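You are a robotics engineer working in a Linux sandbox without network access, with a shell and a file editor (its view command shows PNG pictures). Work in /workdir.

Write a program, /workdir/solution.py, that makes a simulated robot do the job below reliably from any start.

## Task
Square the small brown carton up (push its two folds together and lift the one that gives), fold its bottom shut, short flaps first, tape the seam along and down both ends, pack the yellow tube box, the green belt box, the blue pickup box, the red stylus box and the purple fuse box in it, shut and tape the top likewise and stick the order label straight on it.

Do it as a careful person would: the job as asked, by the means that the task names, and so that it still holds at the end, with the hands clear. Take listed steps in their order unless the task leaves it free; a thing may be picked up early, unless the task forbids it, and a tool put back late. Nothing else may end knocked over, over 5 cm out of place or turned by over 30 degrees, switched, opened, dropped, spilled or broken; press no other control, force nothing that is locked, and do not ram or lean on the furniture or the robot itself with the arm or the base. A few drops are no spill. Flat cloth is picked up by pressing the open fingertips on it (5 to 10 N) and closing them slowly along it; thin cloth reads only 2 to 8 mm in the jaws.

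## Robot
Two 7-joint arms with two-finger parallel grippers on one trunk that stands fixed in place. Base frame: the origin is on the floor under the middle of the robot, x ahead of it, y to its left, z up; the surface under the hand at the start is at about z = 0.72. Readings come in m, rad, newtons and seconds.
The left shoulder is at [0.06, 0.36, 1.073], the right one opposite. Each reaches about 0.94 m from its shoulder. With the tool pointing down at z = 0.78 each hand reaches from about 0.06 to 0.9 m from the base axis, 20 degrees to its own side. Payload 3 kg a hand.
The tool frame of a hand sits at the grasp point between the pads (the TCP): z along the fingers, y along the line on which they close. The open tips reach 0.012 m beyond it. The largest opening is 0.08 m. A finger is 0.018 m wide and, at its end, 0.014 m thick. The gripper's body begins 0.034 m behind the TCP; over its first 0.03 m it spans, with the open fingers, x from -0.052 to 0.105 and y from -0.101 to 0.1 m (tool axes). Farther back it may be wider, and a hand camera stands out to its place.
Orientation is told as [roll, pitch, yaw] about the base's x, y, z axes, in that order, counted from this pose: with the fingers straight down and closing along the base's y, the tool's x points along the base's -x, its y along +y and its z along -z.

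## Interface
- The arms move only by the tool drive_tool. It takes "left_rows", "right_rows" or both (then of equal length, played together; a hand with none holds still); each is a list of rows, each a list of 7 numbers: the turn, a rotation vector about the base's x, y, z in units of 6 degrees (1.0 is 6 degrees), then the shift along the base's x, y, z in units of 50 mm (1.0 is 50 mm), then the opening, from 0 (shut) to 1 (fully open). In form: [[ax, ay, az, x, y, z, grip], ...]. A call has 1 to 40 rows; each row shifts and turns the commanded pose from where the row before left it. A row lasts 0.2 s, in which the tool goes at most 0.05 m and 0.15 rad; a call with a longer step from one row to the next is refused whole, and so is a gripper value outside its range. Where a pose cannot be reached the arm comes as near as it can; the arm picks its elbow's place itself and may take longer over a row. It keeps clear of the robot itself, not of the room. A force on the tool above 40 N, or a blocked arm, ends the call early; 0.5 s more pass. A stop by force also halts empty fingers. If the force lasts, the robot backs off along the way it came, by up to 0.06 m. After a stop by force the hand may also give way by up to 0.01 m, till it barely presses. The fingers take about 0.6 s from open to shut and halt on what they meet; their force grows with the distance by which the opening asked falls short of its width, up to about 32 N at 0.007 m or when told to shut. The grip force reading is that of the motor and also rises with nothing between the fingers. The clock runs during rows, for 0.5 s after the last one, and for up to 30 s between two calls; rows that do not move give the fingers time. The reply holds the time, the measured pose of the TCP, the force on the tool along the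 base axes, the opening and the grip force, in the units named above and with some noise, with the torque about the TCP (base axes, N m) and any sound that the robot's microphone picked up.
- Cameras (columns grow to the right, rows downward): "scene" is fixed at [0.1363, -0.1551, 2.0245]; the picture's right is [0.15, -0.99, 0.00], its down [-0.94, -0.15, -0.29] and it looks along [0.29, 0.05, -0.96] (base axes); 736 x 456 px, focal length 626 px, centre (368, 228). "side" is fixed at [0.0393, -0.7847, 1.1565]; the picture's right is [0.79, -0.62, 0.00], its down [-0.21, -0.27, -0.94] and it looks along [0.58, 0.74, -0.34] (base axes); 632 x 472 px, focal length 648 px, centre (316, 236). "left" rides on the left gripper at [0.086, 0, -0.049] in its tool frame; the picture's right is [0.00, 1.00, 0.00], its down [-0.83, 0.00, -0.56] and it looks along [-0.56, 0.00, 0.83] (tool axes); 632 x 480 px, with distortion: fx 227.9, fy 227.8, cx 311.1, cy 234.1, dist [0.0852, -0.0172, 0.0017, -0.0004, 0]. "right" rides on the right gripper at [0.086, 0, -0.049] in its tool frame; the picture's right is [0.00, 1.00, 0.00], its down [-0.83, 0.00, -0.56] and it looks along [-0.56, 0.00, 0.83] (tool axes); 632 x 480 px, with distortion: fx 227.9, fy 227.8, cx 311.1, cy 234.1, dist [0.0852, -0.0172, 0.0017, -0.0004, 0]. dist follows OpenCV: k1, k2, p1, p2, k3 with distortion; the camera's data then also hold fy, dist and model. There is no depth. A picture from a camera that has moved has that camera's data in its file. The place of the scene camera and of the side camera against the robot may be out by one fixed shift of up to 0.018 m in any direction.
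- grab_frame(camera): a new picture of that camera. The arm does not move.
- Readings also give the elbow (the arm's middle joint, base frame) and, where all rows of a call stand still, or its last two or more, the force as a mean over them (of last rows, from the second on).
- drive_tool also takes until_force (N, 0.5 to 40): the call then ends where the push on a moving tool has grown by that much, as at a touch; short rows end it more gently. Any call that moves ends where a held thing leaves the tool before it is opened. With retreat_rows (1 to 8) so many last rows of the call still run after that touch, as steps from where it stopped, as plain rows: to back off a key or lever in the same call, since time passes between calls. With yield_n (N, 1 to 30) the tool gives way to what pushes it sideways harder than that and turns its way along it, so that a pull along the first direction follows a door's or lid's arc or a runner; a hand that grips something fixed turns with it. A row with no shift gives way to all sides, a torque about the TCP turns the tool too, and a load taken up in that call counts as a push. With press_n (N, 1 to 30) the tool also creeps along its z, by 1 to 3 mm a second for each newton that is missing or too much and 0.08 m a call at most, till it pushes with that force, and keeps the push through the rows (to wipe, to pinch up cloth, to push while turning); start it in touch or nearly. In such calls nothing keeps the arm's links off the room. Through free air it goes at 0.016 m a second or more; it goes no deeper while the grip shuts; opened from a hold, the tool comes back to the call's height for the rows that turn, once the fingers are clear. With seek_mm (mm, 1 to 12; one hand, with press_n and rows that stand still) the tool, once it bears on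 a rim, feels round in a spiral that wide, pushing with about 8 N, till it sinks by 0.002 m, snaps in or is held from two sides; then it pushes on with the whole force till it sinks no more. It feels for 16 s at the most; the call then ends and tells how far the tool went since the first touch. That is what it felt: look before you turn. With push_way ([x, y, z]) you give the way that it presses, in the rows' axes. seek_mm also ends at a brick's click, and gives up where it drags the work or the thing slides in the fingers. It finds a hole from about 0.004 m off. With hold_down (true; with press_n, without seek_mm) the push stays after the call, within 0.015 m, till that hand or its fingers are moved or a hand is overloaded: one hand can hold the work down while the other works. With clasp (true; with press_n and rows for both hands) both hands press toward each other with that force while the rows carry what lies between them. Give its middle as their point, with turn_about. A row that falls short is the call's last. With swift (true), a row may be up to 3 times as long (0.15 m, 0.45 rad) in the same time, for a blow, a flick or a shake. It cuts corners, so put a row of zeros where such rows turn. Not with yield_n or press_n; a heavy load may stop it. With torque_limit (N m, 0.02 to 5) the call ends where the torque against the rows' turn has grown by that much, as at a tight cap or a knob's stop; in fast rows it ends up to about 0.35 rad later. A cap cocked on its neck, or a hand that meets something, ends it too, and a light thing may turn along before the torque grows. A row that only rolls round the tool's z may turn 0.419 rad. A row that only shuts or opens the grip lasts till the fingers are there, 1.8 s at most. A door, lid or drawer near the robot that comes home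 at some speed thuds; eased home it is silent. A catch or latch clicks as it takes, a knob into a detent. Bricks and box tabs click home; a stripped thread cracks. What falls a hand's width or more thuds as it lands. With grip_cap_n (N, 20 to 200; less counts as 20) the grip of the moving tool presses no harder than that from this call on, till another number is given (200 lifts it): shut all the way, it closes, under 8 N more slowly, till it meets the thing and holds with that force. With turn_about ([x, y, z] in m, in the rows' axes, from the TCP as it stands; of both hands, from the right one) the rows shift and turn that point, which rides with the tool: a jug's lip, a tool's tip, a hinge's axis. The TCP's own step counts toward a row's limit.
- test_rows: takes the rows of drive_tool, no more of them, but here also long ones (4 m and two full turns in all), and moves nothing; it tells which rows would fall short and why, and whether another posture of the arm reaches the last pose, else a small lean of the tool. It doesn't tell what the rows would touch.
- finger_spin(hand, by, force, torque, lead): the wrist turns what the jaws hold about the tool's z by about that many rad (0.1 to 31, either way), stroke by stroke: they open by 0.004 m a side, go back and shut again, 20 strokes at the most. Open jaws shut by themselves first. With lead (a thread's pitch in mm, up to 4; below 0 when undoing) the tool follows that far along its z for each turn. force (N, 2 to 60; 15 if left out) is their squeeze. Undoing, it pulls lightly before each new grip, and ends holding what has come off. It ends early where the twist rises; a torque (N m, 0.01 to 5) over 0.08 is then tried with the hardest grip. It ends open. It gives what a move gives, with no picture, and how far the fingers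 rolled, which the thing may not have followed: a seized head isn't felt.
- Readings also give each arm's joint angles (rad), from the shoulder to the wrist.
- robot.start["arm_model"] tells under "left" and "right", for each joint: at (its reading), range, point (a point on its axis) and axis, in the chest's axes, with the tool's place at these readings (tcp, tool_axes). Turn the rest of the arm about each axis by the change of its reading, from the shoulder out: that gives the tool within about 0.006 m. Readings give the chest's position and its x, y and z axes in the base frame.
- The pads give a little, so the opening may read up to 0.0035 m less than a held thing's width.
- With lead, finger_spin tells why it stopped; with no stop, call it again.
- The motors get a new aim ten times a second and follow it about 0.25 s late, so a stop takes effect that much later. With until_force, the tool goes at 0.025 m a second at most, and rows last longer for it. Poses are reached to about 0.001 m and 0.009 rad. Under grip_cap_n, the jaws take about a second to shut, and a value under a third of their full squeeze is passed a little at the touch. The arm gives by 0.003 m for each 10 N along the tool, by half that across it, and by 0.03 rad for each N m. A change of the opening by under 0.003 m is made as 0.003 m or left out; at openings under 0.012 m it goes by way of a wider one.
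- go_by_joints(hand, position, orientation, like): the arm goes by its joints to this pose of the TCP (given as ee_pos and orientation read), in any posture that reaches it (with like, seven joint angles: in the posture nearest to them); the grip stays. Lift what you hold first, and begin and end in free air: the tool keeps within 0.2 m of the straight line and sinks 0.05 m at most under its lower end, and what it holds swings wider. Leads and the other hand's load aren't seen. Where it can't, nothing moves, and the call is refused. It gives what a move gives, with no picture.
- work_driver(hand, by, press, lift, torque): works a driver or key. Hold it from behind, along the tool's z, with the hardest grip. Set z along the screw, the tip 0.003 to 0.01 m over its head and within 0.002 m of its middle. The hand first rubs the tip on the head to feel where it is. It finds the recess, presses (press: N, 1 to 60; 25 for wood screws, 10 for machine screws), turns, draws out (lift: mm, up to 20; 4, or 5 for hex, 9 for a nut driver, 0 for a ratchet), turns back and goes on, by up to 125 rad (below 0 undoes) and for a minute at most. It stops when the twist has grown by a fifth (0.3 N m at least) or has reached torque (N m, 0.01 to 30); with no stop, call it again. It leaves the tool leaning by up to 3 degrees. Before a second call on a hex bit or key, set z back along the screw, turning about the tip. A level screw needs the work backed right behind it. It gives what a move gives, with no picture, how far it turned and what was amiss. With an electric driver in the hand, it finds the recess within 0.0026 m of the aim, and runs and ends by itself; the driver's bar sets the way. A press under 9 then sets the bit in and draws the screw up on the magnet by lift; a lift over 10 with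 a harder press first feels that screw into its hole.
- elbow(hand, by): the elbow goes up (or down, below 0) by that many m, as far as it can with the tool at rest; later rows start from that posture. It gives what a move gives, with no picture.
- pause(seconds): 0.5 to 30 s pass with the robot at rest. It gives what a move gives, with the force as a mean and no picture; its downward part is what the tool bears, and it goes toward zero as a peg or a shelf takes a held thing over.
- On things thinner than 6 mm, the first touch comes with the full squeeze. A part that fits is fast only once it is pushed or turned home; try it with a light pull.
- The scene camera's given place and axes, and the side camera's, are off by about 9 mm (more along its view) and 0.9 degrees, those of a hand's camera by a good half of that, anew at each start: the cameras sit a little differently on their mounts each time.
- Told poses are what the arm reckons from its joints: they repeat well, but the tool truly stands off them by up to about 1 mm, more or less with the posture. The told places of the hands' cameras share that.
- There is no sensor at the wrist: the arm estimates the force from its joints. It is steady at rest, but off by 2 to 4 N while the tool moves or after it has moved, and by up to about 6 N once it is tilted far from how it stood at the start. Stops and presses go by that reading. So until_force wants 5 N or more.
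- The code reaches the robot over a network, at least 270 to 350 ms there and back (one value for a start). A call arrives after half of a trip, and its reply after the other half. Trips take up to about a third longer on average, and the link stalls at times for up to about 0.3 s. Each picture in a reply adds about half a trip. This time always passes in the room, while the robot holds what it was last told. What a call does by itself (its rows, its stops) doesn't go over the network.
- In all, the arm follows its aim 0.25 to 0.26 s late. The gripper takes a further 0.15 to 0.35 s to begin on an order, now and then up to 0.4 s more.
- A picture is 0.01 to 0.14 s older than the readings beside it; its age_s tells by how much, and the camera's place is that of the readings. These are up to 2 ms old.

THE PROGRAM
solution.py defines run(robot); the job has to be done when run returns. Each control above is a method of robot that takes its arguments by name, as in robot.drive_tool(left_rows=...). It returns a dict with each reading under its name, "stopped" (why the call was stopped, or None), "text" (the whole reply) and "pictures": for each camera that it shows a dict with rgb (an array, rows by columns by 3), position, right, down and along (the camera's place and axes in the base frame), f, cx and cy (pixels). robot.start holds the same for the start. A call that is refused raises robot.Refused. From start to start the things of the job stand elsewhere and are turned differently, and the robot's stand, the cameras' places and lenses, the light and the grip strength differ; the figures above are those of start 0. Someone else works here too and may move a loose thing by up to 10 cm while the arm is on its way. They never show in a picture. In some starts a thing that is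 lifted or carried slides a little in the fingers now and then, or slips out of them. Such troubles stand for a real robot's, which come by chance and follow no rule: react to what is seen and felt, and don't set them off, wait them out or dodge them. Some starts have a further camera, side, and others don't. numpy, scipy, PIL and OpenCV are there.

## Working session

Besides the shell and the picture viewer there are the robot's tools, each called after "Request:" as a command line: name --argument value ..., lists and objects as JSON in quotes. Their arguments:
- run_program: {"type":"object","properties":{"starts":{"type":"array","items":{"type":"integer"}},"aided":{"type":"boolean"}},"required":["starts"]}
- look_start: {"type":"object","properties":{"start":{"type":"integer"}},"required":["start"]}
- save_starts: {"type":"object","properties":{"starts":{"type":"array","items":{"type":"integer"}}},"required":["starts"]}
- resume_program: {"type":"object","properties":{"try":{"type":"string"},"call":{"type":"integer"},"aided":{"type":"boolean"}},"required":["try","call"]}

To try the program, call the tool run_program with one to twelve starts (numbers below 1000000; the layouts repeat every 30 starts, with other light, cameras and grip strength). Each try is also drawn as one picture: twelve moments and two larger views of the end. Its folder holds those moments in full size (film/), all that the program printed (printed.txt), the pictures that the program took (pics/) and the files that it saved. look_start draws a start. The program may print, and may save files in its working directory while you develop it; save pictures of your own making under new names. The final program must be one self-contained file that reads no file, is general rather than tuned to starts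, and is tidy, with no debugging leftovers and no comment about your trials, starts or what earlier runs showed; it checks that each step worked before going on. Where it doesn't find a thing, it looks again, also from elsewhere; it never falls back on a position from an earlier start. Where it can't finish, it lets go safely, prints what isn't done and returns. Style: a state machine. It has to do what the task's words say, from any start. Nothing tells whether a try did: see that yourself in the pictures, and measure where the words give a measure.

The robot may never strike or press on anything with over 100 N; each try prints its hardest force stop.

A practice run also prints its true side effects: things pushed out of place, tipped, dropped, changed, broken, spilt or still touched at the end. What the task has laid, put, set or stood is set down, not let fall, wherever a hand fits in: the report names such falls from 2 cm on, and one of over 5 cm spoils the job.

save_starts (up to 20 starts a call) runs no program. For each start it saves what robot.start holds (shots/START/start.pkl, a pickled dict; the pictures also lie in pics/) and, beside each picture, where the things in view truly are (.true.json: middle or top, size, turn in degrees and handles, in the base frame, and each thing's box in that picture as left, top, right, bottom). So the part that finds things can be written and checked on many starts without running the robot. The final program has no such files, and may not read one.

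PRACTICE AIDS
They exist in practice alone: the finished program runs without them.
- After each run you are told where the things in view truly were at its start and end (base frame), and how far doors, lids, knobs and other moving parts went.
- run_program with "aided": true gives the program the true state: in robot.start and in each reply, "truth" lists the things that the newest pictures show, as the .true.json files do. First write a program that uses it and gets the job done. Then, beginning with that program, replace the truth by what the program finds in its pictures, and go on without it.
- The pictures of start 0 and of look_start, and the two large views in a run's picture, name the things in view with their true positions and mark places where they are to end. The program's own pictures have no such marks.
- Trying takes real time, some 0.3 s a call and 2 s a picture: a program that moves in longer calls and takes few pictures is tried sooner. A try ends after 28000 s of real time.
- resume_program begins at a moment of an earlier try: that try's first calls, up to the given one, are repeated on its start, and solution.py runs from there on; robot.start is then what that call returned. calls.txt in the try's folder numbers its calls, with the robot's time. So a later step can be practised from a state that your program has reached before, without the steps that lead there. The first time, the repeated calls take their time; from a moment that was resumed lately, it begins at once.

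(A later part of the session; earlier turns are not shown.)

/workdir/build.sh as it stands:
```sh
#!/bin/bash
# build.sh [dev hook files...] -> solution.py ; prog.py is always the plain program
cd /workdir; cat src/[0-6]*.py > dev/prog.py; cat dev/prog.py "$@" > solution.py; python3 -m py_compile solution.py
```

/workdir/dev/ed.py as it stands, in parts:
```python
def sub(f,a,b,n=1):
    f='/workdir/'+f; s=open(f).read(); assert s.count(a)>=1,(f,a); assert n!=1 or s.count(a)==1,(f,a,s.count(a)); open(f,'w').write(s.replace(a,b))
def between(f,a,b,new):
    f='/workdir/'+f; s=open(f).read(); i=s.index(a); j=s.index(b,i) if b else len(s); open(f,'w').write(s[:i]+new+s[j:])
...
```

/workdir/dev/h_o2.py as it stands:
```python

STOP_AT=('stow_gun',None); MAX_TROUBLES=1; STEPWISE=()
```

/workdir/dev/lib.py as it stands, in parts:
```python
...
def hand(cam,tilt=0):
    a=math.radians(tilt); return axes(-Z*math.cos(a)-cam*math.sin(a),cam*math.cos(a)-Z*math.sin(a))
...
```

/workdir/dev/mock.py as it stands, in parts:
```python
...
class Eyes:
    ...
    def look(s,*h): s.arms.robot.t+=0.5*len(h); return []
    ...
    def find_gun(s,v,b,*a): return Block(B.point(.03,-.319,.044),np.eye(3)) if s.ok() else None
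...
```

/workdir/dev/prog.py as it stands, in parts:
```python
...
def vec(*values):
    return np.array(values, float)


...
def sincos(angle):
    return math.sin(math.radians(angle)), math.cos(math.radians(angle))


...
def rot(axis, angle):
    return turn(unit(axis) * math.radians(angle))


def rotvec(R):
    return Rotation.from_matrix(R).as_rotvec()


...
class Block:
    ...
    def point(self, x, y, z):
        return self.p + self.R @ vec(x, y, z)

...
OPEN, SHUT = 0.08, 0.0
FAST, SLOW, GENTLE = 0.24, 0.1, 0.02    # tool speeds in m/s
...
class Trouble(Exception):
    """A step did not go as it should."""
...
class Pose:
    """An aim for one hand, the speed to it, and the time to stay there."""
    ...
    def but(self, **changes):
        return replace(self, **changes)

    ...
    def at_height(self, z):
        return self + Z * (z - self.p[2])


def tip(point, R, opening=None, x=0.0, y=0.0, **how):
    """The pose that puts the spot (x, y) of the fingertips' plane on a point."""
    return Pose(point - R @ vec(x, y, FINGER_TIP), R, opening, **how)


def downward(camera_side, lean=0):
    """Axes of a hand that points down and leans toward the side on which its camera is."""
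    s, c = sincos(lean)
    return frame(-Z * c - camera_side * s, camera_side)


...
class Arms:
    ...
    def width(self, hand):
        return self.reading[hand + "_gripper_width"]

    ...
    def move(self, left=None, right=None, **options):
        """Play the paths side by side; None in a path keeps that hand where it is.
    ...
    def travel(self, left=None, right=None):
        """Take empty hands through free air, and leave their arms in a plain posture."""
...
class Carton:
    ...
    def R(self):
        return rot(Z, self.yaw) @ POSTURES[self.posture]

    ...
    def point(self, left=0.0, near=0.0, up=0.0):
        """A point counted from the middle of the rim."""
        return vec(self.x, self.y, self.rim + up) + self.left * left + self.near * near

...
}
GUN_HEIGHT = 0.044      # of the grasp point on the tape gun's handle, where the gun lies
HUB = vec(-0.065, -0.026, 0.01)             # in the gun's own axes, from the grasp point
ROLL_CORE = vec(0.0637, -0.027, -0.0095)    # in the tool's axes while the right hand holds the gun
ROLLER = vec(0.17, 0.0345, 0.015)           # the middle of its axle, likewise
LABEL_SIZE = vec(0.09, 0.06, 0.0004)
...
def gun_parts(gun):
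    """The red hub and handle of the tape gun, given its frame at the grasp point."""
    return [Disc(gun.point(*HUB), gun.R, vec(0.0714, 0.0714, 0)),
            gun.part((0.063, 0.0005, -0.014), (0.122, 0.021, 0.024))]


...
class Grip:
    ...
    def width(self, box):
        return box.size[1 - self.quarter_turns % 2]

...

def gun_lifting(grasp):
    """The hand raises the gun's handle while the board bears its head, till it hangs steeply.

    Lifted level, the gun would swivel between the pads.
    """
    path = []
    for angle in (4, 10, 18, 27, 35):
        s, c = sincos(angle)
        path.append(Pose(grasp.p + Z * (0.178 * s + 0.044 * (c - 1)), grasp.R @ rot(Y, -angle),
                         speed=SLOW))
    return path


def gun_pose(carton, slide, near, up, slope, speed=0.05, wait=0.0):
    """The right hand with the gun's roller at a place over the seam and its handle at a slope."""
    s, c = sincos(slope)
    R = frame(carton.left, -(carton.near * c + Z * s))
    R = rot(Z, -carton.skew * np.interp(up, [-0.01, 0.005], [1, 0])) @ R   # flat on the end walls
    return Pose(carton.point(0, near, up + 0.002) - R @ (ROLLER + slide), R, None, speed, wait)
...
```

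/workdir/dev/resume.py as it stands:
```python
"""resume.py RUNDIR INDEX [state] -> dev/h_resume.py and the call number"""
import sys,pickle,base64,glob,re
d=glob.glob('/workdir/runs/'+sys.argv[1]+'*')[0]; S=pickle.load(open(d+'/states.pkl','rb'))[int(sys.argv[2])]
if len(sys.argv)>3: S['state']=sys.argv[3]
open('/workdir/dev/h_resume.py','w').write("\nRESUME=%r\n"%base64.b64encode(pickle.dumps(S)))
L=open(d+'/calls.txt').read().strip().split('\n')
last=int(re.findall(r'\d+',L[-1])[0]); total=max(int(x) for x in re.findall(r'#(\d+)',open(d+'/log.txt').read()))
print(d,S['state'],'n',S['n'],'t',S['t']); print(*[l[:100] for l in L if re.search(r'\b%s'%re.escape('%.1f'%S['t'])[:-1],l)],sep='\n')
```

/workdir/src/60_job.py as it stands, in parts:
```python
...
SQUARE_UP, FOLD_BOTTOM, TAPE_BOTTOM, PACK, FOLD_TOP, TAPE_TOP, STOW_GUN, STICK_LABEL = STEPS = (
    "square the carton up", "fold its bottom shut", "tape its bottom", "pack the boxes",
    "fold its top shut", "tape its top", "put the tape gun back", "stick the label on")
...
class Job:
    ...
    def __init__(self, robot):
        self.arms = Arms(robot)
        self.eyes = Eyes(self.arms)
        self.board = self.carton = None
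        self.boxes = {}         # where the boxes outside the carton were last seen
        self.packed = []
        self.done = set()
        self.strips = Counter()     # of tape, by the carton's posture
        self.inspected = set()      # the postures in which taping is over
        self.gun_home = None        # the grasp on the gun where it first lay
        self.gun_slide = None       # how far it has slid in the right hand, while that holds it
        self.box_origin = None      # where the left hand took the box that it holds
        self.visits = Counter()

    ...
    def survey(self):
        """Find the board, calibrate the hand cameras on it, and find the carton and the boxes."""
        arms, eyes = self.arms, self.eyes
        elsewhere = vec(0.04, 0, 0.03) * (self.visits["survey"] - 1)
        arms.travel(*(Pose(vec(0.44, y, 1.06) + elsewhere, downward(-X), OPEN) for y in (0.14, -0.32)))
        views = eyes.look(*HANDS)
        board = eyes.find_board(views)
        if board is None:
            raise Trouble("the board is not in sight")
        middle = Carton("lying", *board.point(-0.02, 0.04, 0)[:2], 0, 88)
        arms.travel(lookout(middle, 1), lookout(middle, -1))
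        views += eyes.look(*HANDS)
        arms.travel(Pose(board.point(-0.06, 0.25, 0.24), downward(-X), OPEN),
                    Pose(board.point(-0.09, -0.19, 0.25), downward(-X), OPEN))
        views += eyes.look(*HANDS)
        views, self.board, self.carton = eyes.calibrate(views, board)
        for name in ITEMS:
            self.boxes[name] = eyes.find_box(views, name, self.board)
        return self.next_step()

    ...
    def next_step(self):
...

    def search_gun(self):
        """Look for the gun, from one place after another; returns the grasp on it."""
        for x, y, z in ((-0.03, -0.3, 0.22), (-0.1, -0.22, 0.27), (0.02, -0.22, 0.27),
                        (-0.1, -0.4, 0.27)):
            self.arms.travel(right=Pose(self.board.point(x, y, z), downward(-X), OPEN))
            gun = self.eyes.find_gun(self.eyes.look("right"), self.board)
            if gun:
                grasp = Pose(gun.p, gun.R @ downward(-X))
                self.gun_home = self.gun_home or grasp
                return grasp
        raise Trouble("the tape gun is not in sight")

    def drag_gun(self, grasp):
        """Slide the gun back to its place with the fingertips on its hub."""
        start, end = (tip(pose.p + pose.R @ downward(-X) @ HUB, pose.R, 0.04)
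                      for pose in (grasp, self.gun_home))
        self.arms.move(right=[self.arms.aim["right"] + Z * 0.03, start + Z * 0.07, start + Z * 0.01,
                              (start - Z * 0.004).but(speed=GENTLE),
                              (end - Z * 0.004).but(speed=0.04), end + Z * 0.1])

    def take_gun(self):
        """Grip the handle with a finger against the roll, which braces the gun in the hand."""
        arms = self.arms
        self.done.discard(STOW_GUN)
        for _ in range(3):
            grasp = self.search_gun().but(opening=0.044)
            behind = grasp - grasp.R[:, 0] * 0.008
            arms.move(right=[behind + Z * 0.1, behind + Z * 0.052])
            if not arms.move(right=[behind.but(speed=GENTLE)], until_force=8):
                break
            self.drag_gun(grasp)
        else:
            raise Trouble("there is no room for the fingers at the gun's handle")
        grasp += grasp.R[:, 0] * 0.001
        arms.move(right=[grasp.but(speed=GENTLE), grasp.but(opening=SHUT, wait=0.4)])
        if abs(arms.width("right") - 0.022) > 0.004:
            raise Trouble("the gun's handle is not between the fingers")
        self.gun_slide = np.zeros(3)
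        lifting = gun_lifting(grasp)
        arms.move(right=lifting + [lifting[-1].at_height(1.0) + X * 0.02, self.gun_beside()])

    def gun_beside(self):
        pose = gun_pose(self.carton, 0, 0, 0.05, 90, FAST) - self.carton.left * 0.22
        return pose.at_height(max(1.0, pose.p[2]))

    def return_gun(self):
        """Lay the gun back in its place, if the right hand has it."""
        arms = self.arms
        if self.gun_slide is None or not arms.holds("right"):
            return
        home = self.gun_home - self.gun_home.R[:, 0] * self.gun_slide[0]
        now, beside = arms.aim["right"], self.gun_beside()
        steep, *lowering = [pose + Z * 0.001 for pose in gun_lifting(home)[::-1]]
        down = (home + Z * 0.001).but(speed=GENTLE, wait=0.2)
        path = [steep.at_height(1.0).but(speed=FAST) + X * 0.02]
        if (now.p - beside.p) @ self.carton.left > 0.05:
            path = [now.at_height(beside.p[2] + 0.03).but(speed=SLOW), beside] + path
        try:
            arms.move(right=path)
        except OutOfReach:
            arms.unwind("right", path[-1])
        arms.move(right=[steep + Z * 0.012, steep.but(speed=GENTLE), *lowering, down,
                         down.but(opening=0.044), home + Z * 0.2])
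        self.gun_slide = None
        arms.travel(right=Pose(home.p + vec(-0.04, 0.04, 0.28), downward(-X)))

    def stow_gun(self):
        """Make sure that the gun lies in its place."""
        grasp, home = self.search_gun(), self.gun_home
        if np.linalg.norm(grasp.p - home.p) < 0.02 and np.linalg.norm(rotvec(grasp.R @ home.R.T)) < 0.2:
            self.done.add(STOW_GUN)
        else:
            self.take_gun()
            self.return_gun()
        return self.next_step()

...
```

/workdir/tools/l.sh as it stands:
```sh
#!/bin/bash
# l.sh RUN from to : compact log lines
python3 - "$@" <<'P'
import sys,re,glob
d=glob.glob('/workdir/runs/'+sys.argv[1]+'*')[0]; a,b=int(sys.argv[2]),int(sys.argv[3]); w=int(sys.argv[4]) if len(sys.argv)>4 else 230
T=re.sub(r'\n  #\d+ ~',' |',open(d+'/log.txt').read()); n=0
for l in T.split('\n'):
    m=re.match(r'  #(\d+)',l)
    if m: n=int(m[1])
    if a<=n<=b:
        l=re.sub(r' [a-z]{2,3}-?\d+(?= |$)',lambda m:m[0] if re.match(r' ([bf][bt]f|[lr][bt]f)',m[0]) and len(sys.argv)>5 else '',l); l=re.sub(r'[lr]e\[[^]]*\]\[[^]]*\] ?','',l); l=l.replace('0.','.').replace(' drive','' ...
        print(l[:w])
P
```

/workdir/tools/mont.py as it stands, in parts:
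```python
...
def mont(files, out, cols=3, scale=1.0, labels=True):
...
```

```bash
cd /workdir; grep -H 'find_gun_sli' runs/0[67]*/log.txt | sed 's#runs/##; s#/log.txt##' | python3 -c "
import sys,re,collections
D=collections.defaultdict(list)
for l in sys.stdin:
    v=re.findall(r'\[([^]]*)\]',l)[-1].split(',')
    if len(v)==3: D[l.split(':')[0]].append('%.0f/%.0f'%(float(v[0]),float(v[2])))
print('; '.join(k.replace('start','')+' '+' '.join(v) for k,v in D.items()))
"; for r in 076_start19 061_start3 061_start58 057_start26 064_start1; do tail -1 runs/$r/log.txt | cut -c1-80; done; tools/l.sh 076_start19 82 104 210 | grep -v go_by; tools/l.sh 061_start3 214 233 160 | grep -v go_by | head -30
```

```text
066_1 -0/0 -1/0 1/3; 066_13 1/-0; 068_1 -0/1; 076_1005 1/-1 1/-2; 076_60 -0/-0 0/-0 -0/1 -1/-0; 076_61 0/1 0/-0; 076_63 1/0 1/0; 076_66 1/-2 1/-1; 076_72 1/-0 -0/-1; 076_74 -1/0 -1/-0 4/3 -1/0 -1/0 -1/-0; 076_78 -0/0 0/0 1/-0 -0/-1 1/-0; 076_80 2/-0; 076_85 0/1 1/1 0/1; 076_88 0/-1 1/-0 0/-1; 077_74 -1/1
END t=415 grip 37.9
END t=612
END t=253
END t=560
END t=988
 see find_gun [.96, .96] 0s ([538.3, -369.4, 774.0], [.0, -.0, -.1])
 #84 t278 r[.5371,-.3696,.7733]F[1,0,1]w.0218 C[.513,-.029,.841]y22t90 | 
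 #85 t282 r[.5493,-.3699,.9496]F[2,0,1]w.0 stopped in row 12 (right hand): the held thing left the tool; the commanded pose is now the measured one C[.513,-.029,.841]y22t90
 TROUBLE stopped in row 12 (right hand): the held thing left the tool; the commanded pose is now the measured one
 #86 t285 l[.419,.0049,1.0659]F[1,-1,-2]w.0101 r[.5206,-.3699,1.0604]F[1,0,1]w.0101 C[.511,-.025,.841]y22t90 | roller l-31.7 n229.9 u65.8 Fn-.9 Fz1.4 Tz.12
[17] assess t=285 inverted .489 .039 y111.8 s2 [90 89 90 90]
 #87 t288 l[.4325,.1783,1.0885]F[0,-1,1]w.08 r[.5453,-.1002,1.089]F[1,-1,1]w.0798 C[.511,-.025,.841]y22t90 | 
 see find_carton [.65] 1s ('inverted', 'inverted', [-.1, -1.4], [1.1, 1.1], [84, 83, 58, 56], [89, 89, 53, 53])
[18] fold_long t=294 inverted .488 .039 y113.1 s4 [84 83 58 56]
 #92 t300 l[.4795,.058,.8989]F[1,-1,11]w.08 r[.537,.0368,.9287]F[2,0,2]w.0 C[.506,-.013,.841]y22t91 | 
 #93 t302 l[.4589,.1057,.9947]F[1,0,1]w.08 r[.5348,.0435,.9045]F[0,-2,6]w.0 C[.508,-.014,.842]y23t90 | 
 #94 t306 l[.4054,.0581,1.0051]F[1,1,-2]w.0 left hand out of reach, approached as far as the arm can: row 12 (row 12: the arm would meet the other arm; short by .021 m and .0 rad) C[.508,-.014,.842]y23t90
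 TROUBLE a pose was out of reach
 #95 t309 l[.4057,.0583,1.0048]F[2,0,-2]w.0101 r[.5471,.0136,1.0603]F[-1,0,2]w.0101 C[.509,-.017,.841]y23t90 | 
[19] assess t=309 inverted .488 .039 y113.1 s4 [84 83 58 56]
 #96 t312 l[.4285,.1771,1.0878]F[1,0,-1]w.08 r[.5471,-.1,1.0872]F[-1,0,0]w.08 C[.509,-.017,.841]y23t90 | 
 see find_carton [.61] 1s ('inverted', 'inverted', [-.7, .6], [1.7, 1.0], [83, 83, 57, 57], [89, 89, 53, 53])
[20] fold_long t=314 inverted .485 .048 y114.7 s4 [83 83 57 57]
 #101 t320 l[.4753,.0689,.8989]F[0,-3,10]w.0798 r[.5338,.048,.9289]F[-2,0,2]w.0 C[.504,-.005,.841]y23t90 | 
 #102 t322 l[.4541,.1151,.9948]F[1,1,-1]w.08 r[.5307,.0562,.9044]F[-1,-2,6]w.0 C[.507,-.007,.841]y25t90 | 
 #103 t325 l[.4021,.0659,1.0055]F[3,1,-2]w.0 left hand out of reach, approached as far as the arm can: row 12 (row 12: the arm would meet the other arm; short by .021 m and .0 rad) C[.507,-.007,.841]y25t90
 TROUBLE a pose was out of reach
 #104 t328 l[.4019,.0657,1.0053]F[2,1,-2]w.0101 r[.544,.0255,1.0604]F[0,0,2]w.0101 C[.506,-.008,.841]y25t90 | 
[21] assess t=328 inverted .485 .048 y114.7 s4 [83 83 57 57]
 #214 t526 r[.4298,-.3495,.9494]F[1,3,2]w.0798 C[.437,-.011,.775]y-153t90 | 
 #216 t531 r[.4885,-.3697,.7745]F[1,1,1]w.0219 C[.437,-.011,.775]y-153t90 | 
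 #217 t533 r[.489,-.3697,.8349]F[2,-2,0]w.0 stopped in row 5 (right hand): the held thing left the tool; the commanded pose is now the measured one C[.437,-.011
 TROUBLE stopped in row 5 (right hand): the held thing left the tool; the commanded pose is now the measured one
 #218 t538 l[.3436,-.0017,1.0565]F[1,0,2]w.058 C[.437,-.012,.775]y-153t90 | 
 #219 t542 r[.4708,-.3702,1.0502]F[-1,2,1]w.0099 C[.437,-.012,.775]y-153t90 | 
[30] assess t=542 upright .403 .049 y117.0 s-3 [90 90 90 90]
 #220 t546 l[.3339,.1829,1.0199]F[0,-1,1]w.08 r[.4708,-.0851,1.0204]F[-1,-2,4]w.08 C[.437,-.012,.775]y-153t90 | 
[31] fold_long t=546 upright .403 .048 y117.0 s-3 [88 88 32 32]
 #224 t552 l[.3935,.0678,.8343]F[0,6,22]w.0798 r[.4628,.0404,.8678]F[4,-20,9]w.0283 C[.433,.0,.8]y-152t101 | 
 #225 t554 l[.3702,.1121,.9291]F[1,0,0]w.08 r[.4533,.0544,.8344]F[-5,1,15]w.0281 C[.43,.006,.775]y-151t90 | 
 #226 t563 l[.3393,.0142,.8327]F[0,5,17]w.0478 C[.43,.006,.775]y-151t90 | 
 #227 t566 r[.4932,-.1299,1.0199]F[-1,0,1]w.0796 C[.431,.005,.775]y-151t90 | 
[32] tape t=566 upright .395 .064 y119.0 s-3 [90 90 90 90]
 #229 t570 r[.4302,-.3506,.9489]F[1,-2,-1]w.0796 C[.431,.005,.775]y-151t90 | 
 #231 t576 r[.4999,-.3625,.7734]F[-4,1,2]w.0219 C[.431,.005,.775]y-151t90 | 
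 #232 t578 r[.4996,-.3632,.8426]F[1,-2,2]w.0 stopped in row 6 (right hand): the held thing left the tool; the commanded pose is now the measured one C[.431,.005
 TROUBLE stopped in row 6 (right hand): the held thing left the tool; the commanded pose is now the measured one
 #233 t583 l[.3317,.0092,1.0567]F[1,0,1]w.0582 C[.431,.004,.775]y-151t90 | 
```

```bash
cd /workdir; cat > /tmp/e3.py <<'E'
exec(open('dev/ed.py').read())
between(J,'''    def search_gun(self):''','''    def gun_beside(self):''','''    def search_gun(self):
        """Look for the gun, from one place after another."""
        for x, y, z in ((-0.03, -0.3, 0.22), (-0.1, -0.22, 0.27), (0.02, -0.22, 0.27),
                        (-0.1, -0.4, 0.27)):
            self.arms.travel(right=Pose(self.board.point(x, y, z), downward(-X), OPEN))
            gun = self.eyes.find_gun(self.eyes.look("right"), self.board)
            if gun:
                self.gun_home = self.gun_home or gun
                return gun
        raise Trouble("the tape gun is not in sight")

    def drag_gun(self, gun):
        """Slide the gun back to its place with the fingertips on its hub."""
        start, end = (tip(place.point(*HUB), place.R @ downward(-X), 0.04)
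                      for place in (gun, self.gun_home))
        self.arms.move(right=[self.arms.aim["right"] + Z * 0.03, start + Z * 0.07, start + Z * 0.01,
                              (start - Z * 0.004).but(speed=GENTLE),
                              (end - Z * 0.004).but(speed=0.04), end + Z * 0.1])

    def take_gun(self):
        """Grip the handle with a finger against the roll, which braces the gun in the hand."""
        arms = self.arms
        self.done.discard(STOW_GUN)
        for _ in range(3):
            gun = self.search_gun()
            behind = gun_grasp(gun) + gun.R[:, 0] * 0.008
            arms.move(right=[behind + Z * 0.1, behind + Z * 0.057])
            if not arms.move(right=[behind.but(speed=GENTLE)], until_force=8):
                break
            self.drag_gun(gun)
        else:
            raise Trouble("there is no room for the fingers at the gun's handle")
        grasp = gun_grasp(gun) - gun.R[:, 0] * 0.001
        arms.move(right=[grasp.but(speed=GENTLE), grasp.but(opening=SHUT, wait=0.4)])
        if abs(arms.width("right") - 0.022) > 0.004:
            raise Trouble("the gun's handle is not between the fingers")
        self.gun_slide = np.zeros(3)
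        lifting = gun_lifting(gun)
        arms.move(right=lifting + [lifting[-1].at_height(1.0) + X * 0.02, self.gun_beside()])

''')
between(J,'''        home = self.gun_home - self''','''        path = [steep.at_height''','''        home = replace(self.gun_home, p=self.gun_home.point(self.gun_slide[0], 0, 0.001))
        now, beside = arms.aim["right"], self.gun_beside()
        steep, *lowering = gun_lifting(home)[::-1]
        down = gun_grasp(home)
''')
sub(J,'''*lowering, down,
                         down.but(opening=0.044), home + Z * 0.2])''','''*lowering,
                         down.but(opening=SHUT, speed=GENTLE, wait=0.2), down, down + Z * 0.2])''')
between(J,'''        grasp, home = self.search_gun()''','''        return self.next_step()''','''        gun, home = self.search_gun(), self.gun_home
        off = np.linalg.norm(gun.p - home.p)
        if off < 0.02 and np.linalg.norm(rotvec(gun.R @ home.R.T)) < 0.2:
            self.done.add(STOW_GUN)
        else:
            self.take_gun()
            self.return_gun()
''')
sub(J,'# the grasp on the gun where it first lay','# where the tape gun first lay')
between(P,'def gun_lifting(grasp):','def gun_pose(','''def gun_grasp(gun, roll=5):
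    """The open hand at the gun's handle; rolled, its body keeps off the feeder beside it."""
    return Pose(gun.point(0, 0, -0.005), gun.R @ rot(X, roll) @ downward(-X), 0.044)


def gun_lifting(gun):
    """The hand raises the gun's handle while the board bears its head, till it hangs steeply.

    Lifted level, the gun would swivel between the pads.
    """
    grasp, path = gun_grasp(gun, 0), []
    for angle in (4, 10, 18, 27, 35):
        s, c = sincos(angle)
        path.append(Pose(grasp.p + Z * (0.178 * s + 0.039 * (c - 1)), grasp.R @ rot(Y, -angle),
                         speed=SLOW))
    return path


''')
sub(T,'vec(0.0637, -0.027, -0.0095)','vec(0.0637, -0.027, -0.0145)'); sub(T,'vec(0.17, 0.0345, 0.015) ','vec(0.17, 0.0345, 0.01)  ')
sub(T,"# of the grasp point on the tape gun's handle, where the gun lies","# of the tape gun's own frame, just above its handle, where it lies")
sub(T,"# in the gun's own axes, from the grasp point","# in that frame"); sub(T,"given its frame at the grasp point","given its frame")
E
python3 /tmp/e3.py; python3 dev/resume.py 076_start74 10; ./build.sh dev/h_log.py dev/h_cmp.py dev/h_o2.py dev/h_t3.py dev/h_resume.py; python3 dev/mock.py 1 | tail -3
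```

```text
/workdir/runs/076_start74 tape n 56 t 157.2
55 157.2 s drive_tool
56 157.6 s grab_frame
The carton is packed, taped and labelled.
517.35 160 {'survey': 1, 'clear': 1, 'assess': 8, 'square': 1, 'stand': 1, 'fold_short': 2, 'fold_long': 2, 'inspect_flaps': 2, 'tape': 2, 'inspect_tape': 2, 'stow_gun': 2, 'tip_over': 1, 'set_upright': 1, 'spread': 1, 'pack': 5, 'label': 1, 'inspect_label': 1}<string>:296: UserWarning: Gimbal lock detected. Setting third angle to zero since it is not possible to uniquely determine all angles.
```

Request:
resume_program --try "076_start74" --call 55 --aided true

```text
start 74: the program ran to its end; ended at 455 s after 111 calls; force stops 0; side effects: sc carton back bottom is still touched; picture: runs/080_start74/film.png
truly, at the start (base frame, m): small brown carton middle [0.485, -0.032, 0.732], turned -90.0 degrees; yellow tube box middle [0.718, 0.145, 0.737], turned -92.0 degrees; small brown carton inside top [0.448, -0.033, 0.801], turned -90.0 degrees; green belt box middle [0.555, 0.155, 0.741], turned -90.0 degrees; blue pickup box middle [0.47, 0.2, 0.747], turned -90.0 degrees; red stylus box middle [0.386, 0.094, 0.743], turned -18.0 degrees; purple fuse box middle [0.39, 0.155, 0.741], turned -90.0 degrees; order label middle [0.573, -0.358, 0.805], turned -90.0 degrees; label feeder middle [0.611, -0.358, 0.767], turned -90.0 degrees; carton leaflet middle [0.783, -0.15, 0.853], turned -90.0 degrees; small brown carton back top flap middle [0.563, -0.167, 0.74], turned to 0.0 degrees (shut 90.0, open 0.0); small brown carton back wall middle [0.485, -0.167, 0.74], turned to 178.0 degrees (shut 90.0, open 0.0); packing job board middle [0.51, -0.15, 0.725], turned -90.0 degrees; small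 brown carton left top flap middle [0.559, 0.0, 0.738], turned to 0.0 degrees (shut 90.0, open 0.0); small brown carton back bottom flap middle [0.407, -0.167, 0.74], turned to 0.0 degrees (shut 90.0, open 0.0); small brown carton left wall middle [0.485, 0.0, 0.738], turned to 2.0 degrees (shut 90.0, open 0.0)
truly, at the end (base frame, m): yellow tube box middle [0.718, 0.145, 0.737], turned -92.0 degrees; small brown carton inside top [0.487, -0.055, 0.879], turned 22.0 degrees; green belt box middle [0.555, 0.155, 0.741], turned -90.0 degrees; blue pickup box middle [0.47, 0.2, 0.747], turned -90.0 degrees; purple fuse box middle [0.39, 0.155, 0.741], turned -90.0 degrees; order label middle [0.573, -0.358, 0.805], turned -90.0 degrees; small brown carton back bottom flap middle [0.468, -0.025, 0.89], turned to 81.0 degrees (shut 90.0, open 0.0); small brown carton back wall middle [0.455, 0.006, 0.841], turned to 87.4 degrees (shut 90.0, open 0.0); small brown carton left bottom flap middle [0.421, -0.08, 0.881], turned to 89.4 degrees (shut 90.0, open 0.0); red tape gun middle [0.525, -0.472, 0.759], turned -178.0 degrees; small brown carton right bottom flap middle [0.548, -0.032, 0.882], turned to 88.6 degrees (shut 90.0, open 0.0); small brown carton front bottom flap middle [0.503, -0.094, 0.905], turned to 52.8 degrees (shut 90.0, open 0.0); small brown carton left wall middle [0.39, -0.095, 0.841], turned to 92.6 degrees (shut 90.0, open 0.0); small brown carton right wall middle [0.579, -0.018, 0.841], turned to 92.6 degrees (shut 90.0, open 0.0); small brown carton back top flap middle [0.456, 0.006, 0.764], turned to 0.4 degrees (shut 90.0, open 0.0); label feeder middle [0.611, -0.358, 0.767], turned -90.0 degrees
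truly, parts that move: small brown carton back top flap turns from 90 (shut) to 0 (open) degrees: 0 at the start, 0 to 1.9 on the way, 0.4 at the end; small brown carton back wall turns from 90 (shut) to 0 (open) degrees: 178 at the start, 87.3 to 178 on the way, 87.4 at the end; small brown carton left top flap turns from 90 (shut) to 0 (open) degrees: 0 at the start, 0 to 0 on the way, 0 at the end; small brown carton back bottom flap turns from 90 (shut) to 0 (open) degrees: 0 at the start, 0 to 90.4 on the way, 81 at the end; small brown carton left wall turns from 90 (shut) to 0 (open) degrees: 2 at the start, 2 to 92.7 on the way, 92.6 at the end; small brown carton left bottom flap turns from 90 (shut) to 0 (open) degrees: 90 at the start, 88.4 to 90 on the way, 89.4 at the end; small brown carton front bottom flap turns from 90 (shut) to 0 (open) degrees: 90.3 at the start, 23.1 to 90.3 on the way, 52.8 at the end; small brown carton right bottom flap turns from 90 (shut) to 0 (open) degrees: 90 at the start, 88.6 to 91.9 on the way, 88.6 at the end
In 'tape': a pose was out of reach
stop at tape stopped in row 6 (right hand): the held thing left the tool; the commanded pose is now the measured one
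```

```bash
cd /workdir; tools/l.sh 080 57 170 260 | grep -v 'go_by\|| G0$' | sed 's/C\[[^]]*\]y[-0-9]*t90//; s/heard: //' | cut -c1-200 | head -60
```

```text
 see find_gun [.96, .96] 0s ([539.5, -468.6, 774.0], [.0, .0, .1])
 #62 t173 r[.5386,-.4689,.7696]F[0,-2,1]w.0228  | G23
 #63 t179 r[.5989,-.259,1.1065]F[-1,1,-7]w.0221  | roller l-22.2 n-.4 u52.0 Fn.3 Fz-7.2 Tz-.24 gun[28,-17,10] G23
 #64 t181 r[.6759,-.0382,1.0909]F[-2,1,-3]w.0221  | roller l-45.0 n-135.9 u41.6 Fn1.5 Fz-3.1 Tz-.29 gun[28,-18,10] G24
 see find_gun_sli [1.0] 0s [.3, .0, -.4]
 #66 t186 r[.6481,-.0491,1.0692]F[-2,4,-4]w.0221  | roller l-45.6 n-106.0 u19.6 Fn-.0 Fz-4.3 Tz-.23 gun[29,-17,11] G24
 #67 t190 r[.5673,-.0822,1.0714]F[1,3,6]w.0221  | roller l-44.9 n-5.3 u14.6 Fn-2.2 Fz5.6 Tz-.20 gun[30,-17,11] G23
 #68 t197 l[.4596,-.0099,.9011]F[1,2,18]w.0799 r[.4819,-.1177,1.0718]F[-2,1,9]w.0221  | roller l-45.6 n39.1 u14.6 Fn1.4 Fz8.9 Tz-.10 gun[29,-17,11] G23
 #69 t202 r[.2656,-.2032,.9982]F[1,2,-6]w.0221  | roller l-45.0 n121.4 u-.9 Fn-1.7 Fz-6.4 Tz-.03 gun[30,-17,10] G23
reach [(16, True), (18, True), (20, True), (22, True)]
 #74 t205 r[.2627,-.2052,.9935]F[0,2,-4]w.0221  | roller l-45.7 n12.7 u-.7 Fn-1.2 Fz-3.8 Tz.02 gun[30,-17,10] G24
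 #75 t207 r[.288,-.1905,.9446]F[-5,2,-4]w.0241  | roller l-43.0 n93.1 u-51.4 Fn3.9 Fz-4.2 Tz.41 gun[31,-13,10] G23
 #76 t209 r[.3214,-.1798,.9959]F[-2,2,-4]w.0241  | roller l-45.1 n12.5 u-47.3 Fn1.3 Fz-3.9 Tz-.12 gun[31,-13,11] G23
 #77 t213 r[.5989,-.2574,1.1057]F[-1,4,-5]w.0221  | roller l-219.1 n-1.9 u5.7 Fn-.9 Fz-5.0 Tz-.11 gun[31,-17,10] G23
 #78 t218 r[.5601,-.4668,.9991]F[-1,1,-4]w.0221  | roller l-325.3 n191.0 u8.7 Fn.5 Fz-3.8 Tz.04 gun[32,-17,10] G24
 #79 t225 r[.5401,-.4674,.9683]F[-1,-1,0]w.0439  | roller l-303.5 n243.0 u77.1 Fn1.1 Fz-.4 Tz-.03 G0
 see find_gun [.96, .96] 0s ([537.7, -464.9, 774.0], [-.0, -.0, -.0])
 #85 t238 r[.5363,-.4653,.7698]F[-1,-2,4]w.0228  | G23
 #86 t245 r[.5974,-.2596,1.1055]F[-1,2,-5]w.0221  | roller l-22.5 n1.9 u51.1 Fn-.0 Fz-5.0 Tz-.12 gun[27,-17,11] G23
 #87 t247 r[.6661,-.0177,1.0899]F[-1,3,-4]w.0221  | roller l-22.3 n-133.2 u41.1 Fn-.3 Fz-4.1 Tz-.22 gun[28,-17,10] G23
 see find_gun_sli [1.0] 0s [-.2, .0, .2]
 #89 t252 r[.6383,-.0289,1.068]F[0,3,-5]w.0221  | roller l-22.1 n-103.3 u19.4 Fn-.9 Fz-5.2 Tz-.21 gun[30,-17,10] G23
 #90 t255 r[.5585,-.0623,1.0666]F[1,4,-5]w.0221  | roller l-23.5 n-48.8 u1.4 Fn-2.3 Fz-4.7 Tz-.22 gun[31,-17,10] G23
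 #91 t262 r[.2561,-.1836,.9973]F[1,2,-6]w.0221  | roller l-22.4 n124.4 u-2.9 Fn-1.7 Fz-5.7 Tz-.14 gun[30,-17,11] G23
 #92 test: right hand would fall short: row 4, 5 (row 4: joint 4, 7 at its end (1 is at the shoulder); short by .009 m and .052 rad; another posture of the arm
 #93 test: right hand would fall short: row 3, 4 (row 3: joint 4, 7 at its end (1 is at the shoulder); short by .004 m and .017 rad; another posture of the arm
 #94 test: right hand would fall short: row 4 (row 4: joint 4, 7 at its end (1 is at the shoulder); short by .008 m and .052 rad; another posture of the arm re
reach [(16, False), (18, False), (20, False), (22, True)]
 #96 t265 r[.2451,-.1884,.9794]F[0,2,-4]w.0221 right hand out of reach, approached as far as the arm can: row 3 (row 3: joint 4, 7 at its end (1 is at the shoulder); short by .005 m and .035 rad)  | r
 #97 t268 r[.2674,-.176,.9305]F[-2,2,-4]w.0245  | roller l-21.5 n97.9 u-53.2 Fn.7 Fz-4.5 Tz.34 gun[32,-12,11] G23
 #98 t271 r[.3136,-.1593,.9988]F[-5,3,-4]w.0245  | roller l-2.8 n126.6 u-46.6 Fn3.2 Fz-3.7 Tz.05 gun[32,-12,10] G23
 #99 t274 r[.601,-.2582,1.1093]F[-1,0,-4]w.0221  | roller l-22.0 n.5 u55.7 Fn.5 Fz-4.5 Tz-.17 gun[31,-17,10] G23
 #100 t279 r[.5619,-.4684,1.0033]F[0,0,-3]w.0221  | roller l-323.4 n186.3 u13.2 Fn-.2 Fz-2.7 Tz-.02 gun[31,-17,10] G23
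 #101 t287 r[.5419,-.4679,.9719]F[0,0,-2]w.0439  | roller l-30.6 n238.1 u79.8 Fn.5 Fz-2.3 Tz-.02 G0
 see find_gun [.96, .96] 0s ([54.2, -464.9, 774.0], [-.0, -.0, -1.4])
 #108 t301 r[.539,-.4656,.7704]F[0,1,1]w.0231  | G23
 #109 t308 r[.5991,-.26,1.1063]F[0,2,-6]w.0218  | roller l-222.2 n-.0 u51.8 Fn-.7 Fz-5.5 Tz-.21 gun[27,-18,12] G24
 #110 t310 r[.6593,.0034,1.0907]F[-3,2,-5]w.0218  | roller l-.7 n-135.0 u41.8 Fn1.7 Fz-5.4 Tz-.16 gun[28,-18,11] G23
 see find_gun_sli [.98] 0s [-.9, .0, 1.5]
 #112 t315 r[.6318,-.009,1.0682]F[-1,1,-5]w.0221  | roller l-.5 n-105.6 u2.0 Fn.3 Fz-5.2 Tz-.20 gun[30,-17,13] G23
 #113 t318 r[.5517,-.0421,1.0709]F[0,2,9]w.0221  | roller l.3 n-5.2 u15.5 Fn-1.4 Fz8.9 Tz-.21 gun[30,-18,13] G23
 #114 t326 r[.2505,-.1636,.9973]F[-2,3,-2]w.0221  | roller l-1.2 n122.7 u-2.8 Fn1.2 Fz-2.5 Tz-.10 gun[29,-17,13] G23
 #115 test: right hand would fall short: row 2, 3, 4, 5 (row 2: joint 4, 7 at its end (1 is at the shoulder); short by .005 m and .035 rad; another posture of t
 #116 test: right hand would fall short: row 2, 3, 4 (row 2: joint 4, 7 at its end (1 is at the shoulder); short by .007 m and .035 rad; another posture of the 
 #117 test: right hand would fall short: row 2, 3, 4 (row 2: joint 4, 7 at its end (1 is at the shoulder); short by .003 m and .017 rad; another posture of the 
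 #118 test: right hand would fall short: row 2, 3 (row 2: joint 4, 7 at its end (1 is at the shoulder); short by .005 m and .017 rad; another posture of the arm
reach [(16, False), (18, False), (20, False), (22, False)]
 #119 t328 r[.2452,-.1662,.9895]F[1,4,-4]w.0221 right hand out of reach, approached as far as the arm can: row 2 (row 2: joint 4, 7 at its end (1 is at the shoulder); short by .008 m and .052 rad) 
 TROUBLE a pose was out of reach
 #120 t335 r[.5577,-.4693,1.0003]F[-2,-1,-4]w.0221  | roller l-327.3 n192.6 u9.7 Fn2.0 Fz-3.8 Tz-.05 gun[29,-17,13] G23
 #121 t342 r[.5372,-.4688,.9698]F[-1,0,0]w.0439  | roller l-305.0 n245.7 u76.5 Fn.9 Fz-.1 Tz-.03 G0
[1] assess t=351 inverted .479 -.059 y112.3 s2 [90 87 89 90]
 see find_carton [.81] 1s ('inverted', 'inverted', [-1.1, 1.1], [.2, .3], [90, 86, 60, 45], [88, 89, 53, 44])
[2] pin t=357 inverted .479 -.059 y112.2 s3 [90 86 60 45]
[3] inspect_flaps t=367 inverted .479 -.059 y112.2 s3 [90 90 90 90]
 see find_carton [.88] 1s ('inverted', 'inverted', [-2.3, 2.5], [.2, -.7], [90, 89, 88, 88], [90, 90, 90, 90])
[4] tape t=371 inverted .477 -.056 y112.2 s2 [90 89 88 88]
 see find_gun [.96, .96] 0s ([538.7, -466.9, 774.0], [.0, -.0, .5])
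 #140 t385 r[.5379,-.4672,.7698]F[-1,-1,2]w.0228  | G23
 #141 t392 r[.5967,-.2557,1.1063]F[-1,1,-5]w.0221  | roller l-22.1 n-1.5 u51.6 Fn.3 Fz-5.2 Tz-.15 gun[27,-18,11] G23
```

```bash
cd /workdir; grep -c rip runs/080*/log.txt; grep -n 'heard' runs/080*/log.txt | cut -c1-60,100-160 | head; tools/l.sh 080 141 170 260 | grep -v 'go_by\|| G0$' | sed 's/heard: //' | cut -c1-200 | head -20; grep -c rip runs/076*/log.txt | tr '\n' ' '; python3 - <<'E'
import glob,cv2,sys
sys.path.insert(0,'/workdir')
from tools.mont import mont
P=sorted(glob.glob('/workdir/runs/080*/pics/*right.png')); print([p[-13:-10] for p in P])
mont([P[0],P[1],P[2],P[-1]],'/workdir/v/a.png',2,0.8)
E
```

```text
1
 #141 t392 r[.5967,-.2557,1.1063]F[-1,1,-5]w.0221 C[.502,-.124,.841]y22t90 | roller l-22.1 n-1.5 u51.6 Fn.3 Fz-5.2 Tz-.15 gun[27,-18,11] G23
 #142 t394 r[.6739,-.0347,1.0902]F[0,2,-6]w.0221 C[.502,-.124,.841]y22t90 | roller l-44.3 n-136.2 u4.9 Fn-.6 Fz-5.8 Tz-.26 gun[27,-17,10] G23
 see find_gun_sli [1.0] 0s [.2, .0, -.4]
 #144 t398 r[.6458,-.046,1.0687]F[0,1,-4]w.0221 C[.502,-.124,.841]y22t90 | roller l-45.1 n-106.1 u19.1 Fn-.6 Fz-4.3 Tz-.16 gun[30,-17,11] G24
 #145 t402 r[.5658,-.0787,1.0716]F[1,4,6]w.0221 C[.501,-.124,.841]y22t90 | roller l-45.0 n-51.9 u14.7 Fn-2.5 Fz6.1 Tz-.27 gun[30,-18,11] G24
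 #146 t409 l[.4568,-.0069,.901]F[3,4,21]w.0799 r[.4794,-.113,1.0717]F[1,4,10]w.0221 C[.501,-.124,.841]y22t90 | roller l-43.3 n38.0 u14.5 Fn-2.2 Fz1.5 Tz-.05 gun[30,-18,11] G23
 #147 t414 r[.2638,-.1996,.9985]F[-1,3,-4]w.0221 C[.502,-.123,.841]y22t90 | roller l-44.7 n121.2 u-.8 Fn.1 Fz-3.8 Tz-.03 gun[30,-18,11] G23
reach [(16, True), (18, True), (20, True), (22, True)]
 #152 t417 r[.26,-.2011,.9935]F[1,1,-6]w.0221 C[.502,-.123,.841]y22t90 | roller l-44.9 n12.9 u-.6 Fn-1.1 Fz-5.7 Tz.02 gun[30,-17,11] G23
 #153 t419 r[.2869,-.1875,.9443]F[-3,-1,-5]w.0241 C[.513,-.118,.841]y22t90 | roller l-44.7 n92.0 u-51.3 Fn3.4 Fz-5.1 Tz.35 gun[32,-13,11] G23
 #154 t421 r[.3198,-.1768,.9956]F[-3,2,-4]w.0241 C[.513,-.118,.841]y22t90 | roller l-45.1 n12.8 u-47.8 Fn1.8 Fz-4.5 Tz-.11 gun[32,-13,11] G23
 #155 t425 r[.5969,-.2552,1.1062]F[0,2,-6]w.0221 C[.513,-.118,.841]y22t90 | roller l-22.3 n-2.7 u51.1 Fn-.9 Fz-5.7 Tz-.10 gun[30,-17,10] G23
 #156 t430 r[.5605,-.468,.9996]F[-2,0,-4]w.0221 C[.513,-.118,.841]y22t90 | roller l-33.5 n19.3 u1.2 Fn1.7 Fz-3.6 Tz-.05 gun[31,-17,11] G23
 #157 t437 r[.5401,-.4684,.9692]F[0,0,-2]w.0439 C[.513,-.118,.841]y22t90 | roller l-309.7 n242.7 u77.8 Fn-.2 Fz-2.2 Tz-.01 G0
 see find_gun [.96, .96] 0s ([539.1, -465.4, 774.0], [-.0, .0, .1])
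 #163 t450 r[.5382,-.4663,.7699]F[0,0,3]w.0224 C[.513,-.118,.841]y22t90 | G23
 #164 t453 r[.5388,-.4655,.8341]F[-1,-1,0]w.0 stopped in row 6 (right hand): the held thing left the tool; the commanded pose is now the measured one C[.514,-.119,.841]y22t90
 TROUBLE stopped in row 6 (right hand): the held thing left the tool; the commanded pose is now the measured one
END t=453 grip 23.8

runs/076_start1005/log.txt:13 runs/076_start19/log.txt:1 runs/076_start60/log.txt:23 runs/076_start61/log.txt:11 runs/076_start63/log.txt:10 runs/076_start66/log.txt:11 runs/076_start72/log.txt:11 runs/076_start74/log.txt:24 runs/076_start78/log.txt:16 runs/076_start80/log.txt:6 runs/076_start85/log.txt:11 runs/076_start88/log.txt:15 ['080', '087', '108', '115', '135', '142', '162', '167', '169', '171', '178', '197', '204']
```

View /workdir/v/a.png

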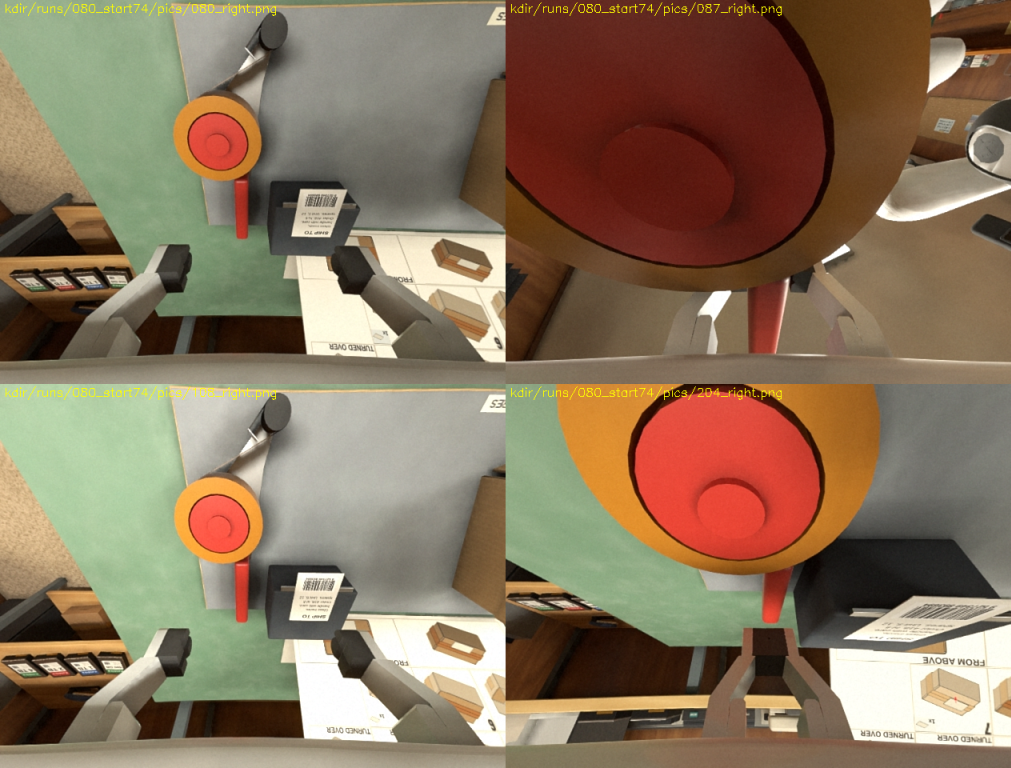

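```bash
cd /workdir; grep -n 'TROUBLE\|^\[' runs/076_start85/log.txt | tail -22 | cut -c1-120; tools/l.sh 076_start85 215 222 260 | grep -v go_by;  tools/l.sh 076_start85 232 240 260 | grep -v go_by; grep -E '^(21[7-9]|22[0-2]|23[5-9]) ' runs/076_start85/joints.txt | cut -c1-130
```

```text
351:  TROUBLE a pose was out of reach
353:[29] assess t=536 upright 0.405 -0.019 y124.2 s-3 [ 58  58 -86 -84]
358:[30] fold_long t=547 upright 0.404 -0.019 y123.9 s-2 [78 86 10 32]
369:[31] tape t=569 upright 0.405 -0.018 y124.0 s-3 [90 90 84 90]
382:  TROUBLE stopped in row 6 (right hand): the arm was blocked; the commanded pose is now the measured one
392:[32] assess t=617 upright 0.405 -0.018 y124.0 s-3 [90 90 84 90]
397:[33] fold_long t=623 upright 0.405 -0.019 y124.2 s-2 [90 90 33 34]
407:[34] tape t=644 upright 0.397 -0.008 y125.0 s-3 [90 90 84 90]
442:[35] inspect_tape t=715 upright 0.397 -0.008 y125.0 s-3 [90 90 84 90]
450:[36] stow_gun t=726 upright 0.399 -0.006 y125.8 s-1 [85 86 92 93]
454:[37] label t=731 upright 0.399 -0.006 y125.8 s-1 [85 86 92 93]
463:  TROUBLE stopped in row 2 (right hand): the force on the tool passed its limit at 40 N (the readings are from after
466:[38] assess t=748 upright 0.399 -0.006 y125.8 s-1 [85 86 92 93]
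471:[39] label t=756 upright 0.399 -0.006 y125.1 s-3 [90 87 80 79]
480:  TROUBLE the label is not in sight
483:[40] assess t=776 upright 0.399 -0.006 y125.1 s-3 [90 87 80 79]
487:[41] label t=780 upright 0.399 -0.006 y125.1 s-3 [90 88 81 80]
494:  TROUBLE the label is not in sight
497:[42] assess t=789 upright 0.399 -0.006 y125.1 s-3 [90 88 81 80]
501:[43] label t=794 upright 0.400 -0.006 y125.1 s-3 [90 89 75 80]
508:  TROUBLE the label is not in sight
511:[44] assess t=804 upright 0.400 -0.006 y125.1 s-3 [90 89 75 80]
 #215 t525 l[.3644,.0414,.9282]F[0,1,0]w.0799 r[.4537,-.0053,.8345]F[-2,2,9]w.0279 C[.446,-.07,.775]y-145t90 | 
 #216 t533 l[.3107,.0728,.9363]F[-1,1,1]w.0279 left hand out of reach, approached as far as the arm can: row 29 (row 29: joint 5, 6 at its end (1 is at the shoulder); short by .004 m and .035 rad) C[.447,-.07,.775]y-145t90
 TROUBLE a pose was out of reach
 #217 t536 l[.3107,.0727,.9393]F[0,2,1]w.0381 r[.4602,-.0149,.8444]F[-1,2,2]w.0381 left hand out of reach, approached as far as the arm can: row 3 (row 3: joint 5, 6 at its end (1 is at the shoulder); short by .014 m and .0 rad) C[.446,-.074,.775]y-146t90
[29] assess t=536 upright .405 -.019 y124.2 s-3 [ 58 58 -86 -84]
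 #218 t538 l[.3159,.0925,.9856]F[-2,2,1]w.0796 r[.4847,-.1168,.9839]F[0,0,-1]w.0792 left hand out of reach, approached as far as the arm can: row 4 (row 4: joint 5, 6 at its end (1 is at the shoulder); short by .019 m and .14 rad) C[.446,-.074,.775]y-146t90
 see find_carton [.72] 1s ('upright', 'upright', [-.6, -.0], [-.1, .5], [78, 86, 10, 32], [87, 88, 7, 31])
[30] fold_long t=547 upright .404 -.019 y123.9 s-2 [78 86 10 32]
 #232 t584 r[.4891,-.4202,.7743]F[0,1,0]w.0218 C[.446,-.073,.775]y-146t90 | 
 #233 t591 r[.5649,-.1939,1.0396]F[-2,0,-5]w.0218 C[.446,-.073,.775]y-146t90 | roller l-22.1 n.2 u51.7 Fn1.6 Fz-5.0 Tz-.18 gun[27,-17,16]
 #234 t594 r[.5703,.0752,1.0249]F[-2,-1,-5]w.0218 C[.446,-.073,.775]y-146t90 | roller l-.1 n-135.3 u42.2 Fn2.2 Fz-5.4 Tz-.11 gun[27,-17,16]
 see find_gun_sli [1.0] 0s [.8, .0, 1.0]
 #236 t596 r[.5591,.0706,.9331]F[-1,0,-5]w.0218 stopped in row 6 (right hand): the arm was blocked; the commanded pose is now the measured one C[.446,-.073,.775]y-146t90
 TROUBLE stopped in row 6 (right hand): the arm was blocked; the commanded pose is now the measured one
 #237 t603 r[.5103,-.4204,1.0002]F[0,-1,-4]w.0218 C[.447,-.074,.775]y-146t90 | roller l-29.2 n226.0 u71.2 Fn.4 Fz-4.3 Tz-.00 gun[27,-17,15]
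 #238 t610 r[.4902,-.4196,.9749]F[0,0,0]w.0439 C[.447,-.074,.775]y-146t90 | roller l-256.8 n276.4 u14.7 Fn-.3 Fz.0 Tz-.03
 #239 t612 r[.4501,-.3791,1.0541]F[0,-1,-1]w.0439 C[.447,-.074,.775]y-146t90 | 
217 fold_long [0.26, 0.09, 0.71, 2.33, 2.87, -0.57, -2.29] [0.57, 0.41, -0.04, 2.19, 1.02, 0.92, -2.44] [0.13, 0.28, 1.38] [0.23, 
218 assess [-1.43, 0.18, 2.34, 2.4, 2.85, -0.57, -2.73] [0.57, -0.0, -0.17, 2.32, 0.51, 0.98, -2.09] [0.12, 0.35, 1.39] [0.14, -0.
219 assess [0.27, -0.76, 0.57, 2.9, 0.76, 0.69, -0.75] [0.56, -0.0, -0.17, 2.32, 0.51, 0.98, -2.09] [-0.11, 0.36, 1.35] [0.13, -0.
220 assess [0.26, -0.76, 0.57, 2.9, 0.76, 0.69, -0.75] [-1.26, 0.78, 1.74, 2.3, -0.47, 1.07, -1.37] [-0.11, 0.36, 1.35] [0.2, -0.5
236 tape [-0.8, -1.06, 1.86, 2.26, 1.17, 0.93, 0.9] [2.65, -1.53, -1.85, 1.61, 0.17, 1.13, -1.76] [-0.08, 0.1, 1.21] [0.38, -0.44,
237 tape [-0.8, -1.07, 1.86, 2.26, 1.17, 0.93, 0.9] [0.13, -0.3, -0.21, 2.85, 0.4, -0.03, -0.48] [-0.08, 0.1, 1.21] [0.05, -0.38, 
238 tape [-0.8, -1.06, 1.86, 2.26, 1.17, 0.93, 0.9] [-0.88, -0.27, 0.75, 2.56, 0.25, 0.79, -0.33] [-0.08, 0.1, 1.21] [0.09, -0.3, 
239 tape [-0.8, -1.06, 1.86, 2.26, 1.17, 0.93, 0.9] [-0.75, -0.59, 0.66, 2.57, 0.39, 1.08, -0.37] [-0.08, 0.1, 1.21] [0.01, -0.24,
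```

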